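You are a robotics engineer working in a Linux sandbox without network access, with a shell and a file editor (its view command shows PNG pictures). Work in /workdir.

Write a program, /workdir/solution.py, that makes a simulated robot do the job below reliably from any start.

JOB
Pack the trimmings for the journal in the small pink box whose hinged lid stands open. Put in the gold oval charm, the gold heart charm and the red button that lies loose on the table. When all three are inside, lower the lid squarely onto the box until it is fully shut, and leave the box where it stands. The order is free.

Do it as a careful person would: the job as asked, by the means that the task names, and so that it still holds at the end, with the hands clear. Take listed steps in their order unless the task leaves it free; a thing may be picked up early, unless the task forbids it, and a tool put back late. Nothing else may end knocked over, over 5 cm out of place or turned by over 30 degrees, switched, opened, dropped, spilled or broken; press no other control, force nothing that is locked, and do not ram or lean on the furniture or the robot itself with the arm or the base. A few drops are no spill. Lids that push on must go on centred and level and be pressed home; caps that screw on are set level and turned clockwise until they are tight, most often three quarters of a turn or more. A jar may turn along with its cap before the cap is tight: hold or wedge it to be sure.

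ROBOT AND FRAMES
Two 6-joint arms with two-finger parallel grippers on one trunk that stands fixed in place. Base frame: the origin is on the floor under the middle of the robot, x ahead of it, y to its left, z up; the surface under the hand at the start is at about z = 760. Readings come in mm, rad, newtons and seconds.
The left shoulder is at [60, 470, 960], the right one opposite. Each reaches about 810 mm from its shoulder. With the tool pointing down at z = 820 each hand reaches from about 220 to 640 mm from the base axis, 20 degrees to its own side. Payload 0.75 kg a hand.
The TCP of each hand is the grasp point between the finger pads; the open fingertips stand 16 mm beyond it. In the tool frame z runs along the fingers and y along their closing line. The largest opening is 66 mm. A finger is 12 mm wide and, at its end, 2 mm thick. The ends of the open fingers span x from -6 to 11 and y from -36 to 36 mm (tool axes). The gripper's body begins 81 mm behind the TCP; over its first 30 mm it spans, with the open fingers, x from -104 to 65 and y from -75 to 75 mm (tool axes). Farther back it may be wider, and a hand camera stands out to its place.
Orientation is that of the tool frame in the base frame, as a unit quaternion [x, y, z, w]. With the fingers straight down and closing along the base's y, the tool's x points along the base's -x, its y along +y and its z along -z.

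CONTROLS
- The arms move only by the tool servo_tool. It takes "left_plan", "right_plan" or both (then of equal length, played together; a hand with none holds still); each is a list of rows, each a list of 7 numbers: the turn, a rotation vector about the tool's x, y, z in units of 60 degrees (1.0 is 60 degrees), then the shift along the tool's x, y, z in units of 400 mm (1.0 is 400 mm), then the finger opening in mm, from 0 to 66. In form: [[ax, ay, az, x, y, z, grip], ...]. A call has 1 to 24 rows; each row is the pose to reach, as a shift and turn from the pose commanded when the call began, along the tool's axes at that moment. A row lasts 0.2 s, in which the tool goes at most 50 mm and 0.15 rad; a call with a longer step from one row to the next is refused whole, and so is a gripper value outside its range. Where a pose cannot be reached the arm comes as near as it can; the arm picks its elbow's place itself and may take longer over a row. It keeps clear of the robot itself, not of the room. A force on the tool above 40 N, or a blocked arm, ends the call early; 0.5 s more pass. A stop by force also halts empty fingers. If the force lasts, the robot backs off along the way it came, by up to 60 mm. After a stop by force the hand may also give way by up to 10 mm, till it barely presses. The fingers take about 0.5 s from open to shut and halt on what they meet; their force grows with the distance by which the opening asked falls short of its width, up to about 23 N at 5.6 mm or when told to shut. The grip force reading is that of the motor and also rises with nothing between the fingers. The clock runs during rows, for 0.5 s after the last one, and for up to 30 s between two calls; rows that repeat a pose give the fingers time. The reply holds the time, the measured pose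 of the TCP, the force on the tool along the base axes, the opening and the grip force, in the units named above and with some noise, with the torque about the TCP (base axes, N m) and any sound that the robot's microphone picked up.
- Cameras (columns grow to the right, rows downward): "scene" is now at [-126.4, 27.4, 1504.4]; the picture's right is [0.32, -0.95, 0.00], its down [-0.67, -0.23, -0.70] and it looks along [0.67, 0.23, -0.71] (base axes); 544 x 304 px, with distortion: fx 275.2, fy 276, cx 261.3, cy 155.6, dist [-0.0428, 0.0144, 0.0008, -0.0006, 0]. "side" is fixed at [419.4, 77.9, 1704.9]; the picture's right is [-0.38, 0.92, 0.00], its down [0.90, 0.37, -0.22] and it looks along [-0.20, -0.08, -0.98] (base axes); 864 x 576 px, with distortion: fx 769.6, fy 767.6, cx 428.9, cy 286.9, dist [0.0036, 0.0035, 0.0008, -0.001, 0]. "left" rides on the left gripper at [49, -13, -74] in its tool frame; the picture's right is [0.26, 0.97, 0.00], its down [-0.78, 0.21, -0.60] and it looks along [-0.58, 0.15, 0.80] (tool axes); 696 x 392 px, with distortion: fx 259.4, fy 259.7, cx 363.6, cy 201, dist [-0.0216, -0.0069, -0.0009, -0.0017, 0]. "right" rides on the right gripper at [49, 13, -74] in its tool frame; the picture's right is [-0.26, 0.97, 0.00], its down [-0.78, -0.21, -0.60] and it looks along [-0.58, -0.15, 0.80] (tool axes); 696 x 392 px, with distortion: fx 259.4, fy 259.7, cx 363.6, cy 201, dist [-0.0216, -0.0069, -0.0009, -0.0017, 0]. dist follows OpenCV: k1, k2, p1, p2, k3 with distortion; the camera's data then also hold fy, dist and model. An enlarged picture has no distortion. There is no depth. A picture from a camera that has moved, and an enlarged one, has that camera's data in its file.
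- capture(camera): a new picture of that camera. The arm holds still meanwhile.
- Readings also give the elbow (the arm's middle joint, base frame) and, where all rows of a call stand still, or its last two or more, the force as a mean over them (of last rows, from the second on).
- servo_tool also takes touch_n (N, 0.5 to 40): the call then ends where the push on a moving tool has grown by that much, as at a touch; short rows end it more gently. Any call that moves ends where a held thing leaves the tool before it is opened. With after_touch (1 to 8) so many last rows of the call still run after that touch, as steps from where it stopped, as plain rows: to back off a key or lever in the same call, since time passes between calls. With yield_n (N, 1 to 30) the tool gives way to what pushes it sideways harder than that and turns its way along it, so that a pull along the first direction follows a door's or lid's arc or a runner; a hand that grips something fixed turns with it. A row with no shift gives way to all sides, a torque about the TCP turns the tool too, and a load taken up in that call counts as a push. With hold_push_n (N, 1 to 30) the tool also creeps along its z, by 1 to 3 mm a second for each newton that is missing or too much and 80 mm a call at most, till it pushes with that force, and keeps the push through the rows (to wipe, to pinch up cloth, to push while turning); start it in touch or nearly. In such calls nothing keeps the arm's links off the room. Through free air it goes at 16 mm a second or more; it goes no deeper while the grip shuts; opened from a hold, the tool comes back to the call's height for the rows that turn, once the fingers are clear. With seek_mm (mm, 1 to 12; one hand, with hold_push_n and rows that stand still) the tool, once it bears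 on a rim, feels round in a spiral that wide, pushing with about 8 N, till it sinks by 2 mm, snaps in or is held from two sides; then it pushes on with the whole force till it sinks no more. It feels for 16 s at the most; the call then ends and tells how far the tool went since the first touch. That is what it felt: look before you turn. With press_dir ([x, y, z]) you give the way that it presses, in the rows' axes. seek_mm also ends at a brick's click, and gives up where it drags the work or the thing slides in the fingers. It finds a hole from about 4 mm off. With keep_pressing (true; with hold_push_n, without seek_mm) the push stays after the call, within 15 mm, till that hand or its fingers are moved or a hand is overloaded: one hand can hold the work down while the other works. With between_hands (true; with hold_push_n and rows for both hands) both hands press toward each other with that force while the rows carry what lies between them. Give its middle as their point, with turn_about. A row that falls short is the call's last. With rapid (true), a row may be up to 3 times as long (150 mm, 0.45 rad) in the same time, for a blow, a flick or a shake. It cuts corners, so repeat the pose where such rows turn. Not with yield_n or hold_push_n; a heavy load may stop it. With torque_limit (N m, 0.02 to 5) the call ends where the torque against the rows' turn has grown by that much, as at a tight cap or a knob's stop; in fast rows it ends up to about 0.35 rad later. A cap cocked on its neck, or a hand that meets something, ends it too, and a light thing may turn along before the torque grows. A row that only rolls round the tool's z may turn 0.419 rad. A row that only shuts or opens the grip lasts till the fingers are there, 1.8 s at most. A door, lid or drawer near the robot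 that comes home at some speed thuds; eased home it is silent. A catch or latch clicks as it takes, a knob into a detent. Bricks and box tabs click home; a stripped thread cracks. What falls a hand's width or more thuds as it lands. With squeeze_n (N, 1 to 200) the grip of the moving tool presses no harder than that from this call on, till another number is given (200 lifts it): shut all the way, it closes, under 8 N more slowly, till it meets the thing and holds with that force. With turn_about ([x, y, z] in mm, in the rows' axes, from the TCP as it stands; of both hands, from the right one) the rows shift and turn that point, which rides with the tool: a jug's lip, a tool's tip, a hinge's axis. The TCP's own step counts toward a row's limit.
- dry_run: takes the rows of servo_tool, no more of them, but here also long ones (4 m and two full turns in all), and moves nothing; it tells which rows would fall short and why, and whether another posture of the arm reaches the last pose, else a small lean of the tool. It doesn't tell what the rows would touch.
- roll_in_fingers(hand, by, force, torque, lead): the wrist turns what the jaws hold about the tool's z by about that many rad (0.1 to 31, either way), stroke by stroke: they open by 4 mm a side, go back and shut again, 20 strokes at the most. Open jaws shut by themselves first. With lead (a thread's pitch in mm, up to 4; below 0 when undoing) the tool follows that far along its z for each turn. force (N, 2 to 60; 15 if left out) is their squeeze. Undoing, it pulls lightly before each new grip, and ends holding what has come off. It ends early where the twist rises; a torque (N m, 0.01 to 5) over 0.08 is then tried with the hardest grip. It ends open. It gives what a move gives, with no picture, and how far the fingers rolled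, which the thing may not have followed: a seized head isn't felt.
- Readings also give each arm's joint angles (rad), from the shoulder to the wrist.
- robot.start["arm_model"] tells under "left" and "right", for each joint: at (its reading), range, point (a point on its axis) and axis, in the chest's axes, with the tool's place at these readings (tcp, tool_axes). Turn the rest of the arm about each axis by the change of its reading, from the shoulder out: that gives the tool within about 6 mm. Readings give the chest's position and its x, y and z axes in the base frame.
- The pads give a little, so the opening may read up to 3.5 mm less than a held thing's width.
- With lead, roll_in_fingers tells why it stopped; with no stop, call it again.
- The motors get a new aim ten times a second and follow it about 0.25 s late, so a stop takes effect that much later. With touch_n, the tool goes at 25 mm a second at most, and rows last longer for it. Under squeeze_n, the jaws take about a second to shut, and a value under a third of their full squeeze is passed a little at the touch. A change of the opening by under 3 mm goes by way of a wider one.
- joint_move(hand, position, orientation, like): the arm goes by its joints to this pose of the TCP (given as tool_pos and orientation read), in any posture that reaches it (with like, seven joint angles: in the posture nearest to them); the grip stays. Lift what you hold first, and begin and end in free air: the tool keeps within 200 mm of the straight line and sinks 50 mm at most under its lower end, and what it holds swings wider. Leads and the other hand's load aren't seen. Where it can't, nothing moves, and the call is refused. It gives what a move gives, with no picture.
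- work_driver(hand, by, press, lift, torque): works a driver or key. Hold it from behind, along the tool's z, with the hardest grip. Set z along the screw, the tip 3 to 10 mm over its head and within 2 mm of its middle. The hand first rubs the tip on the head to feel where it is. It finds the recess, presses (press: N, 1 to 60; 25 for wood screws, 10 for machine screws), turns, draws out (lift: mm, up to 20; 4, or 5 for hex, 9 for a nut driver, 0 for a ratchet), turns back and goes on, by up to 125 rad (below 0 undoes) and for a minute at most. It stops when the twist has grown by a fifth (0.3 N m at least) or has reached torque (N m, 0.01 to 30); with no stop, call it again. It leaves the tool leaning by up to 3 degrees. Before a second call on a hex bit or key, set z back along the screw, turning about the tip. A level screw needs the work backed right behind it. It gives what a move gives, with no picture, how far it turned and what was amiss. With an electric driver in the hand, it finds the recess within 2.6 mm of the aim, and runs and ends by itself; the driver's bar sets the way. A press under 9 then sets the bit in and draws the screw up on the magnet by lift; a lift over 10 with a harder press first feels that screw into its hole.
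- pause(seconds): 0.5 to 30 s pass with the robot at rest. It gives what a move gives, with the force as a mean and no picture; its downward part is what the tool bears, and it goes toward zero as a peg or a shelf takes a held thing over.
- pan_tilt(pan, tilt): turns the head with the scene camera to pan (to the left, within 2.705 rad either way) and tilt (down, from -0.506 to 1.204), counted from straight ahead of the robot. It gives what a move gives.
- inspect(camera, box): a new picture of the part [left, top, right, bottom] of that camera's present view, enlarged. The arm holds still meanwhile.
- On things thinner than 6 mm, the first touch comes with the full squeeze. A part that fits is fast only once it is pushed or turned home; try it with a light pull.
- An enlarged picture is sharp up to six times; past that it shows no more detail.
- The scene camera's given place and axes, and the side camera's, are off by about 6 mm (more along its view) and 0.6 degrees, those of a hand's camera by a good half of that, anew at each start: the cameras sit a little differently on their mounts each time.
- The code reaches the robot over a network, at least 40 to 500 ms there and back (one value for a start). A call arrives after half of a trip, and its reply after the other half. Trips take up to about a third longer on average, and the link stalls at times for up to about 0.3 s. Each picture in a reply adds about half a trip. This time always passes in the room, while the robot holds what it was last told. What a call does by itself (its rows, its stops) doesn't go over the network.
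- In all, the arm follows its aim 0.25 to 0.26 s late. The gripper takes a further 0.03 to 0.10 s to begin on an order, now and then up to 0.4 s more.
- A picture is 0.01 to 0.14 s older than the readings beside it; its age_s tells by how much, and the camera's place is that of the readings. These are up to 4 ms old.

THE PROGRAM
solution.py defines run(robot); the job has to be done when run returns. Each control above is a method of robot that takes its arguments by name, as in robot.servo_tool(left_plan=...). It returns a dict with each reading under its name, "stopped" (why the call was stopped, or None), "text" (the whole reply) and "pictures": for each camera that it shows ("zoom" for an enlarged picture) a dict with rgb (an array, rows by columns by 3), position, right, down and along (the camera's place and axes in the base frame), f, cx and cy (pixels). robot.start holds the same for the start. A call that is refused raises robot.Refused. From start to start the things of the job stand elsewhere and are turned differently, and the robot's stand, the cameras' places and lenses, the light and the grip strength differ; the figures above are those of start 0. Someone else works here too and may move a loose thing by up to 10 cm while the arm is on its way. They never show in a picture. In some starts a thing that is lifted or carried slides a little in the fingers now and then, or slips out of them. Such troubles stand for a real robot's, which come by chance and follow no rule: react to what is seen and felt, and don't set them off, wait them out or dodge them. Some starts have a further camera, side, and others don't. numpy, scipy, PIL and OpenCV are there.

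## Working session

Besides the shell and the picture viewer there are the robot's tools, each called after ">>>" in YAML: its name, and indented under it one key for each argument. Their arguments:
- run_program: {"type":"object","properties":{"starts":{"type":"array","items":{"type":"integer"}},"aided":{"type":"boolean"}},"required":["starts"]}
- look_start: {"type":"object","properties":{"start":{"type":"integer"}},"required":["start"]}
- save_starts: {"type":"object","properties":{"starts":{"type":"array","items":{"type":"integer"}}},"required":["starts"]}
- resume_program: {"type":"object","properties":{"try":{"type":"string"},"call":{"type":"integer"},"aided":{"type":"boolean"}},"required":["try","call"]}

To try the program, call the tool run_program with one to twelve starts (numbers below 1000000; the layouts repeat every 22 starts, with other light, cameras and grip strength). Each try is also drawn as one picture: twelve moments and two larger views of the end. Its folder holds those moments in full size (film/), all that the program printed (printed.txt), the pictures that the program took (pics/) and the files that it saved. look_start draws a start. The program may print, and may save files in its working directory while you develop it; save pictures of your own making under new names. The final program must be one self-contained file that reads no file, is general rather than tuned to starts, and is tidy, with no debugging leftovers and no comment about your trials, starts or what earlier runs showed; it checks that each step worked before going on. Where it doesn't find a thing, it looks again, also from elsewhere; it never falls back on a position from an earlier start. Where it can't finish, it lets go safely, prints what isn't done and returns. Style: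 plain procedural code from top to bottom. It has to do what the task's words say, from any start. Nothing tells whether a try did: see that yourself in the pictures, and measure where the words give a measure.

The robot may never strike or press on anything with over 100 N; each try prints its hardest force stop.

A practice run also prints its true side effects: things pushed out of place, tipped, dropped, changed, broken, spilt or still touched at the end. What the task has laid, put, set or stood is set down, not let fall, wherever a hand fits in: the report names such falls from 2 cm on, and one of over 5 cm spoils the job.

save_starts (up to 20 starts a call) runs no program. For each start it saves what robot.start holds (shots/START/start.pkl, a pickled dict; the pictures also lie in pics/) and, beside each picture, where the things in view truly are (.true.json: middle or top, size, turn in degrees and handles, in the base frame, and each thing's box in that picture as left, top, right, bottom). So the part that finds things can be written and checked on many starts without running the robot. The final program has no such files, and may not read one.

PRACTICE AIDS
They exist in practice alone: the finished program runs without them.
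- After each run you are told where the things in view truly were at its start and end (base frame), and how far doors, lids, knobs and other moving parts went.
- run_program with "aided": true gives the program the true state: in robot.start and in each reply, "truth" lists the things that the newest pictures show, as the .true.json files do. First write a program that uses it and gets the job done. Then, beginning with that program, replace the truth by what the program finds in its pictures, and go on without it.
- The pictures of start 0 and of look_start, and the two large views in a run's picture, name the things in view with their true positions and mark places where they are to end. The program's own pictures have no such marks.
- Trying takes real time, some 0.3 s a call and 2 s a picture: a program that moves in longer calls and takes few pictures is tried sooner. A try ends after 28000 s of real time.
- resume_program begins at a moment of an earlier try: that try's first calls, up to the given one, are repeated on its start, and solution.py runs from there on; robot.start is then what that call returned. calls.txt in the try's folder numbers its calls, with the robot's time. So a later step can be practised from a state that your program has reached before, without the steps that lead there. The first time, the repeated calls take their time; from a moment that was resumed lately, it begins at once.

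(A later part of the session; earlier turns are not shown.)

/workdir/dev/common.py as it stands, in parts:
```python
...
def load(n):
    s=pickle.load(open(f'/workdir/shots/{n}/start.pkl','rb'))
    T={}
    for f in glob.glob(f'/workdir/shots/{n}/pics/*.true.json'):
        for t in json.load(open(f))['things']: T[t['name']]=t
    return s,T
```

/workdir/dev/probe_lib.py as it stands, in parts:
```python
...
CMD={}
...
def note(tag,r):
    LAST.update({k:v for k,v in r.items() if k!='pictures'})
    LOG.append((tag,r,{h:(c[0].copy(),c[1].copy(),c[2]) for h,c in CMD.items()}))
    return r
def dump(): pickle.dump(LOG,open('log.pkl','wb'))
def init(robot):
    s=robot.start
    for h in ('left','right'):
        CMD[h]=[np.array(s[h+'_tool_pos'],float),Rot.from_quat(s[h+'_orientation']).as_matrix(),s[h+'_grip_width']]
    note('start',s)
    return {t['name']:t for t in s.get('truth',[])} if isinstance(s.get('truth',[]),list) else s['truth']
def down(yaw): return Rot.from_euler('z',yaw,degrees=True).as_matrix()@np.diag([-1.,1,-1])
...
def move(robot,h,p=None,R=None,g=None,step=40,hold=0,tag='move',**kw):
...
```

View /workdir/dev/m.png

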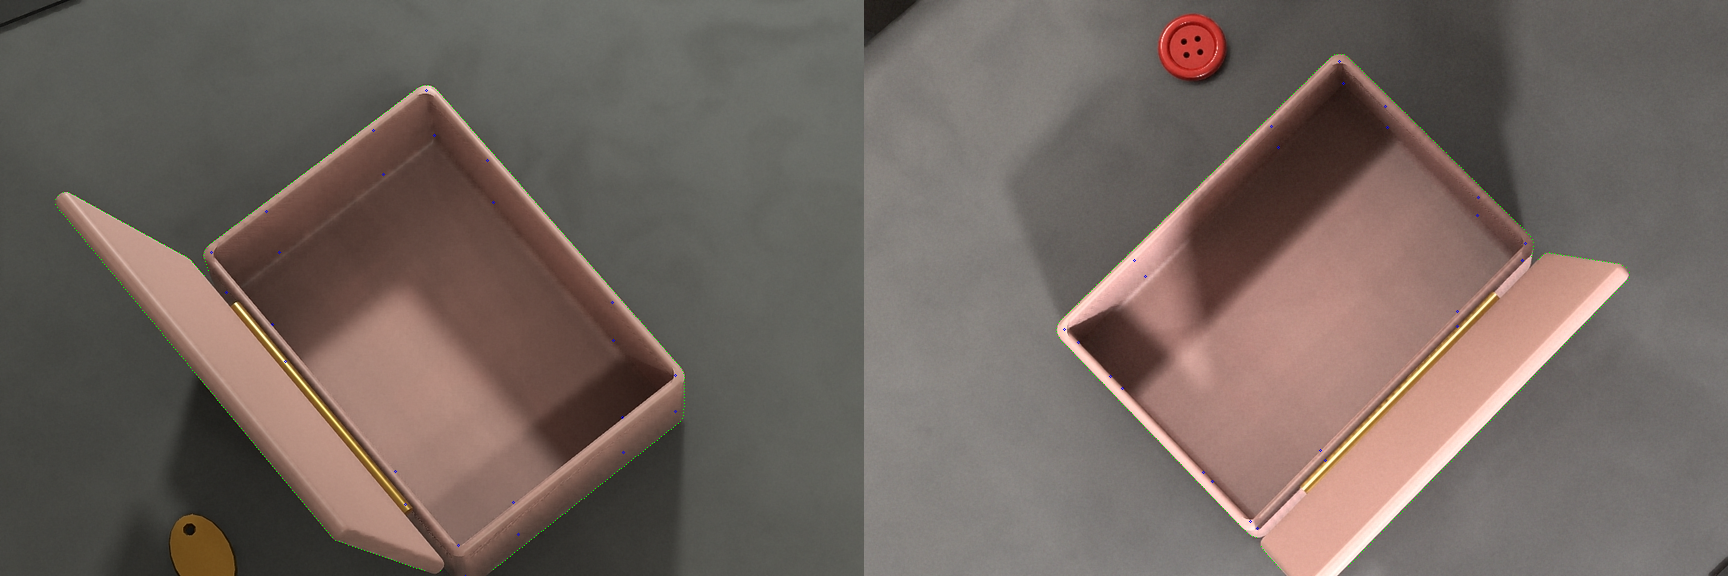

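```bash
cd /workdir; cat > dev/kin.py <<'E'
import numpy as np
from scipy.spatial.transform import Rotation as Rot
UP,FORE,HAND,BEND=305.9,300.0,199.7,0.1961
def fk(h,q):
    s=1 if h=='right' else -1
    a=Rot.from_euler('z',s*q[0]).as_matrix()
    R=a@Rot.from_euler('YZY',[q[1]+q[2],s*q[3],q[4]]).as_matrix()@Rot.from_euler('z',s*q[5]).as_matrix()
    w=a@np.array([UP*np.sin(q[1]+BEND)+FORE*np.sin(q[1]+q[2]),0,UP*np.cos(q[1]+BEND)+FORE*np.cos(q[1]+q[2])])
    return np.array([60,-470*s,960])+w+HAND*R[:,2],R
def ik(h,p,R):
    s=1 if h=='right' else -1
    w=p-HAND*R[:,2]-[60,-470*s,960];d=np.linalg.norm(w);psi=np.arctan2(w[1],w[0])
    e=np.arccos(np.clip((d*d-UP*UP-FORE*FORE)/(2*UP*FORE),-1,1))
    u=np.arctan2(np.hypot(w[0],w[1]),w[2])-np.arctan2(FORE*np.sin(e),UP+FORE*np.cos(e))
    M=Rot.from_euler('ZY',[psi,u+e]).as_matrix().T@R
    return np.array([s*psi,u-BEND,e+BEND,s*np.arctan2(M[1,2],M[0,2]),np.arccos(M[2,2]),s*np.arctan2(M[2,1],-M[2,0])])
E
python3 -c "
import sys,pickle; sys.path.insert(0,'dev')
from kin import *
np.set_printoptions(suppress=True,linewidth=200,precision=1)
for d,h,rg in [('004_start12','left',list(range(0,42))+list(range(78,103))),('003_start0','right',range(30))]:
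  L=pickle.load(open(f'runs/{d}/log.pkl','rb'));qp=None
  for i in rg:
    if i>=len(L): break
    t,r,c=L[i]
    if h+'_joint angles' not in r: continue
    q=np.delete(r[h+'_joint angles'],2);p,R=fk(h,q);qc=ik(h,*c[h][:2])
    if i%2 or i<20: print(i,p-r[h+'_tool_pos'],'q',(q*57.3).round().astype(int),'dq',((qc-(qc if qp is None else qp))*1000).round().astype(int),'lag',((qc-q)*1000).round().astype(int))
    qp=qc
"
```

```text
0 [-0.1 -0.3 -0.2] q [40  4 85  0 93 39] dq [0 0 0 0 0 0] lag [ 0 -1  1 -1 -1  0]
1 [0.2 0.2 0.4] q [ 16 -18 120   0  79  16] dq [-403 -393  639   -4 -247 -402] lag [  2 -15  14  -9  -7   3]
2 [-0.3 -0.3 -0.1] q [ 16 -18 121   0  79  16] dq [0 0 0 0 0 0] lag [  5 -13   8  -9  -6   6]
5 [-0.4 -0.3  0.3] q [43 29 67  0 84 42] dq [ 458  847 -954    6   97  458] lag [ 4  5 -8  0  1  9]
7 [-0.3  0.  -0.7] q [45 48 40  0 93 45] dq [  42  314 -458    0  144   42] lag [  4  -4   8   0 -10   8]
9 [-0.3  0.  -0.1] q [52 50 37  0 94  7] dq [ 125   33  -62    0   29 -660] lag [ 5 -1  4  2 -4  1]
11 [ 0.  -0.1 -0.1] q [ 57  49  41   0  92 -33] dq [  79  -48   90    0  -42 -707] lag [  4 -37   7   5  -5  -1]
13 [-0.2 -0.1  0.5] q [ 60  34  67   0  81 -75] dq [  50 -247  442    0 -196 -735] lag [  0 -34  12   7  -8  -5]
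15 [0.2 0.  0.2] q [  57   19   92   -1   71 -123] dq [ -54 -268  434    0 -166 -839] lag [ -5 -26   8   9  -3  -7]
17 [-0.2 -0.5  0.3] q [  48    3  109    0   69 -132] dq [-158 -266  298    0  -31 -158] lag [ -6 -27  10   5   3  -6]
18 [ 0.1 -0.1 -0.3] q [  48   10  117    0   52 -132] dq [   0  148  145    0 -294    0] lag [ 1 10  7  5 -1 -1]
21 [-0.3 -0.2 -0. ] q [ 54  37  50   0  93 -36] dq [ 120  615 -997    0  383 1691] lag [ 1 -4  8  7 -7  6]
23 [-0.4 -0.5  0.2] q [34 20 85  0 76 34] dq [-355 -314  617    0 -302 1216] lag [ -3 -30  14  -2 -13   8]
35 [-0. -0.  0.] q [ 46  18  88   0  73 126] dq [ 354  337 -393    0   56  354] lag [  4  11 -11  -2   5   2]
37 [ 0.1  0.1 -0.2] q [34 37 56  0 87 75] dq [-205  317 -558    0  241 -903] lag [ 0  5 -4 -2  0 -8]
41 [ 0.  -0.2  0.6] q [ 17 -19 121   0  78  17] dq [ -316  -986  1252     0  -267 -1014] lag [ -6 -15  11  -7   5  -9]
79 [0.3 0.4 0.2] q [47 12 95  0 72 63] dq [ 544  567 -479    0  -88  824] lag [  8  18 -23   2  11   9]
81 [-0.5  0.1 -0.2] q [49 22 96  0 62 65] dq [  27   63 -117    0   55   27] lag [  6  12 -18   2  11   8]
83 [-0.1  0.1 -0.2] q [50 24 91  0 64 66] dq [  8  21 -41   0  20   8] lag [  5  12 -14   2   8   6]
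85 [ 0.4  0.2 -0.2] q [51 27 86  0 66 67] dq [  8  26 -42   0  16   8] lag [  4  14 -18   2   9   4]
89 [ 0.   0.2 -0.2] q [51 30 82  0 68 67] dq [  7  28 -40   0  11   7] lag [  4  11 -15   2   7   5]
91 [ 0.1  0.5 -0.1] q [52 34 77  0 69 68] dq [  6  29 -36   0   6   6] lag [ 4  8 -8  2  4  5]
93 [-0.1  0.2 -0. ] q [53 37 73  0 69 69] dq [  4  28 -29   0   1   4] lag [ 4  7 -4  2  1  6]
97 [ 0.8 -0.1  0.6] q [53 40 71  0 69 69] dq [  3  25 -20   0  -6   3] lag [ 6  8 -5  2 -4  8]
99 [ 0.2 -0.2  0.6] q [53 43 69  0 68 69] dq [  2  21  -9   0 -12   2] lag [ 4  8 -4  2 -7  7]
101 [ 0.1 -0.1 -0. ] q [53 39 59  0 84 69] dq [   0 -123 -190    0  312    0] lag [  2 -31 -13   2   9   4]
0 [ 0.2 -0.  -0.1] q [42 12 83  0 86 41] dq [0 0 0 0 0 0] lag [ 1 -1  2 -1 -1  1]
3 [ 0.3 -0.  -0. ] q [42 12 83  0 86 41] dq [0 0 0 0 0 0] lag [ 1 -1  2 -1 -1  1]
4 [-0.2  0.1  0.1] q [ 43  26  84   0  70 133] dq [  21  263   10    1 -284 1594] lag [ 3 10 -4 -3 -6  6]
6 [-0.1 -0.1 -0.1] q [ 43  26  84   0  70 133] dq [0 0 0 0 0 0] lag [ 3  8 -2 -3 -6  5]
7 [ 0.  -0.2  0.2] q [ 43  32  88   0  60 133] dq [   0  101   83    0 -184    0] lag [ 3 11  8  0 -5  3]
9 [-0.5  0.1 -0.6] q [ 43  35  89   0  56 133] dq [  0  54  18   0 -72   0] lag [ 1 11  8  0 -6  3]
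11 [0.1 0.6 0.5] q [ 43  35  89   0  55 133] dq [  0  12   2   0 -14   0] lag [ 1 13  8  0 -3  3]
12 [-0.4  0.3 -0.4] q [ 43  36  89   0  54 133] dq [ 0  6  1  0 -7  0] lag [ 1 12  8  0 -5  3]
13 [0.1 0.4 0.5] q [ 43  36  89   0  54 133] dq [ 0  6  1  0 -7  0] lag [ 1 13  9  0 -5  3]
14 [-0.4  0.3 -0.3] q [ 43  37  89   0  54 133] dq [ 0  6  1  0 -7  0] lag [ 1  9  8  0 -3  3]
15 [-0.2  0.5 -0.1] q [ 43  37  89   0  53 133] dq [ 0  6  1  0 -7  0] lag [ 1 10  9  0 -4  3]
16 [-0.1  0.8  0.2] q [ 43  37  89   0  53 133] dq [ 0  6  1  0 -7  0] lag [ 1 11 10  0 -5  3]
17 [-0.5  0.1 -0.2] q [ 43  37  89   0  53 133] dq [ 0  6  1  0 -7  0] lag [ 1 11  8  0 -6  3]
18 [-0.3  0.3  0.3] q [ 43  38  89   0  52 133] dq [ 0  6  0  0 -7  0] lag [ 1 10  9  0 -8  3]
19 [-0.1  0.3  0.2] q [ 43  38  89   0  52 133] dq [ 0  6  0  0 -7  0] lag [ 1 10  9  0 -7  3]
21 [ 0.6 -0.3  0.2] q [ 43  38  89   0  52 133] dq [ 0  6  0  0 -6  0] lag [  3  22   9   2 -16   3]
25 [-0.3 -0.2 -0.4] q [ 43  38  89   0  52 133] dq [  0 -23  -1   0  24   0] lag [1 5 7 2 1 3]
```

```bash
cd /workdir; cat > dev/p3.py <<'E'
def run(robot):
    try: run2(robot)
    finally: dump()
def ok(h,p,R):
    q=ik(h,p,R)
    return np.linalg.norm(fk(h,q)[0]-p)<1 and q[2]>0.55 and abs(q[5])<2.9 and abs(q[3])<1.5 and q[1]<1.15
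def jmove(robot,h,p,R,g=None):
    p0,R0,g0=CMD[h];g=g0 if g is None else g
    q0=ik(h,p0,R0);q1=ik(h,p,R);n=int(max(1,np.ceil(abs(q1-q0).max()/0.07)))
    P=[fk(h,q0+(q1-q0)*k/n) for k in range(1,n+1)]
    while P:
        p0,R0,_=CMD[h];C,P=P[:22],P[22:]
        rows=[[float(x) for x in [*Rot.from_matrix(R0.T@Rk).as_rotvec()/np.radians(60),*R0.T@(pk-p0)/400,g]] for pk,Rk in C]
        r=robot.servo_tool(**{h+'_plan':rows+rows[-1:]*2});CMD[h]=[*C[-1],g];note('move',r)
        if 'reach' in r['text'] or r['stopped']: print(r['text'][:200])
def run2(robot):
    T=init(robot)
    B=T['box of brass charms'];b=np.array(B['centre'])
    move(robot,'left',[300,400,1020]);move(robot,'right',[300,-400,1020])
    rng=np.random.default_rng(1)
    for h,sg in (('left',1),('right',-1)):
        R=Rot.from_euler('ZY',[-sg*45,-25],degrees=True).as_matrix()@down(0)
        jmove(robot,h,np.array([500,sg*150,1000.]),R)
        jmove(robot,h,np.array([600,120 if sg>0 else -40,960.]),R)
        move(robot,h,CMD[h][0]-[0,0,130])
        for g in (66,40,20,0):
            move(robot,h,g=g);note('fing',robot.capture(camera=h))
        move(robot,h,CMD[h][0]+[0,0,130],g=66)
        jmove(robot,h,np.array([500,sg*150,1000.]),R)
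        n=0
        while n<12:
            R=Rot.from_rotvec(np.r_[rng.uniform(-.5,.5,2),0]).as_matrix()@down(rng.uniform(-180,180))
            p=b+[0,0,25]-R@np.array([rng.uniform(0,40),rng.uniform(-100,100),rng.uniform(130,200)])
            if p[2]<950 or not ok(h,p,R): continue
            jmove(robot,h,p,R);note('cap',robot.capture(camera=h));n+=1
        jmove(robot,h,np.array([300,400*sg,1020.]),down(0))
    if b[1]>70 and b[1]<73:
        h='right'
        note('pt',robot.pan_tilt(pan=0.0,tilt=0.75))
        for roll in (0,90,-90):
            R=Rot.from_euler('y',45,degrees=True).as_matrix()@Rot.from_euler('x',-75,degrees=True).as_matrix()@Rot.from_euler('z',roll,degrees=True).as_matrix()
            p=np.array([300,70,1100.]);print(ik(h,p,R))
            jmove(robot,h,p,R)
            for g in (66,20):
                move(robot,h,g=g)
                note('body',robot.inspect(camera='scene',box=[195,95,365,205]))
E
cat dev/probe_lib.py dev/kin.py dev/p3.py > solution.py; python3 -c "
exec(open('solution.py').read())
for roll in (0,90,-90,180):
    R=Rot.from_euler('y',45,degrees=True).as_matrix()@Rot.from_euler('x',-75,degrees=True).as_matrix()@Rot.from_euler('z',roll,degrees=True).as_matrix()
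    print(ik('right',np.array([300,70,1100.]),R))
for h,sg in (('left',1),('right',-1)):
    R=Rot.from_euler('ZY',[-sg*45,-25],degrees=True).as_matrix()@down(0)
    for z in (960,830): print(ok(h,np.array([600,120 if sg>0 else -40,z]),R),ik(h,np.array([600,120 if sg>0 else -40,z]),R))
"
```

```text
[1.04062934 0.3179818  1.82685347 2.67510791 0.82563997 2.76781127]
[ 1.04062934  0.3179818   1.82685347  2.67510791  0.82563997 -1.94457771]
[1.04062934 0.3179818  1.82685347 2.67510791 0.82563997 1.19701494]
[ 1.04062934  0.3179818   1.82685347  2.67510791  0.82563997 -0.37378138]
True [ 0.54367222  0.83331807  0.65955275  0.10772226  1.225439   -0.25642895]
True [ 0.54367222  0.91185224  0.94827423  0.13380253  0.86076865 -0.30735597]
False [ 0.65679814  1.08469508  0.1961      0.05478498  1.42784464 -0.1244784 ]
False [ 0.65679814  1.29082226  0.1961      0.05770291  1.22204089 -0.13640386]
```

```bash
cd /workdir; python3 - <<'E'
s=open('dev/p3.py').read()
s=s.replace("[-sg*45,-25]","[-sg*42,-25 if sg>0 else -42]").replace("else -40,960.","else -30,930.").replace("[0,0,130]","[0,0,110]").replace("[500,sg*150,1000.]","[480,sg*150,990.]")
s=s.replace("R=Rot.from_euler('y',45,degrees=True).as_matrix()@Rot.from_euler('x',-75,degrees=True).as_matrix()@Rot.from_euler('z',roll,degrees=True).as_matrix()","R=Rot.from_euler('ZX',[20,60],degrees=True).as_matrix()@down(roll)")
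s=s.replace("(0,90,-90)","(-60,30,120)").replace("[300,70,1100.]","[200,30,980.]").replace("tilt=0.75","tilt=0.93").replace("box=[195,95,365,205]","box=[205,90,385,210]")
open('dev/p3.py','w').write(s)
E
cat dev/probe_lib.py dev/kin.py dev/p3.py > solution.py; python3 -c "
exec(open('solution.py').read())
for roll in (-60,30,120):
    R=Rot.from_euler('ZX',[20,60],degrees=True).as_matrix()@down(roll)
    print(ik('right',np.array([200,30,980.]),R))
for h,sg in (('left',1),('right',-1)):
    R=Rot.from_euler('ZY',[-sg*42,-25 if sg>0 else -42],degrees=True).as_matrix()@down(0)
    for z in (930,820): print(ok(h,np.array([600,120 if sg>0 else -30,z]),R),ik(h,np.array([600,120 if sg>0 else -30,z]),R))
"
```

```text
[1.03768562 0.26039643 1.85228884 1.35792851 0.75339662 0.78936402]
[ 1.03768562  0.26039643  1.85228884  1.35792851  0.75339662 -0.78143231]
[ 1.03768562  0.26039643  1.85228884  1.35792851  0.75339662 -2.35222863]
True [ 0.55137553  0.82268623  0.7795294   0.08531234  1.11081691 -0.20291145]
True [ 0.55137553  0.92176237  0.96378479  0.1037755   0.82872212 -0.23523518]
True [ 0.67200868  0.85228082  0.83286589  0.0615629   0.72527534 -0.09147322]
True [ 0.67200868  0.98595103  0.95146494  0.08958386  0.47369412 -0.12514311]
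```

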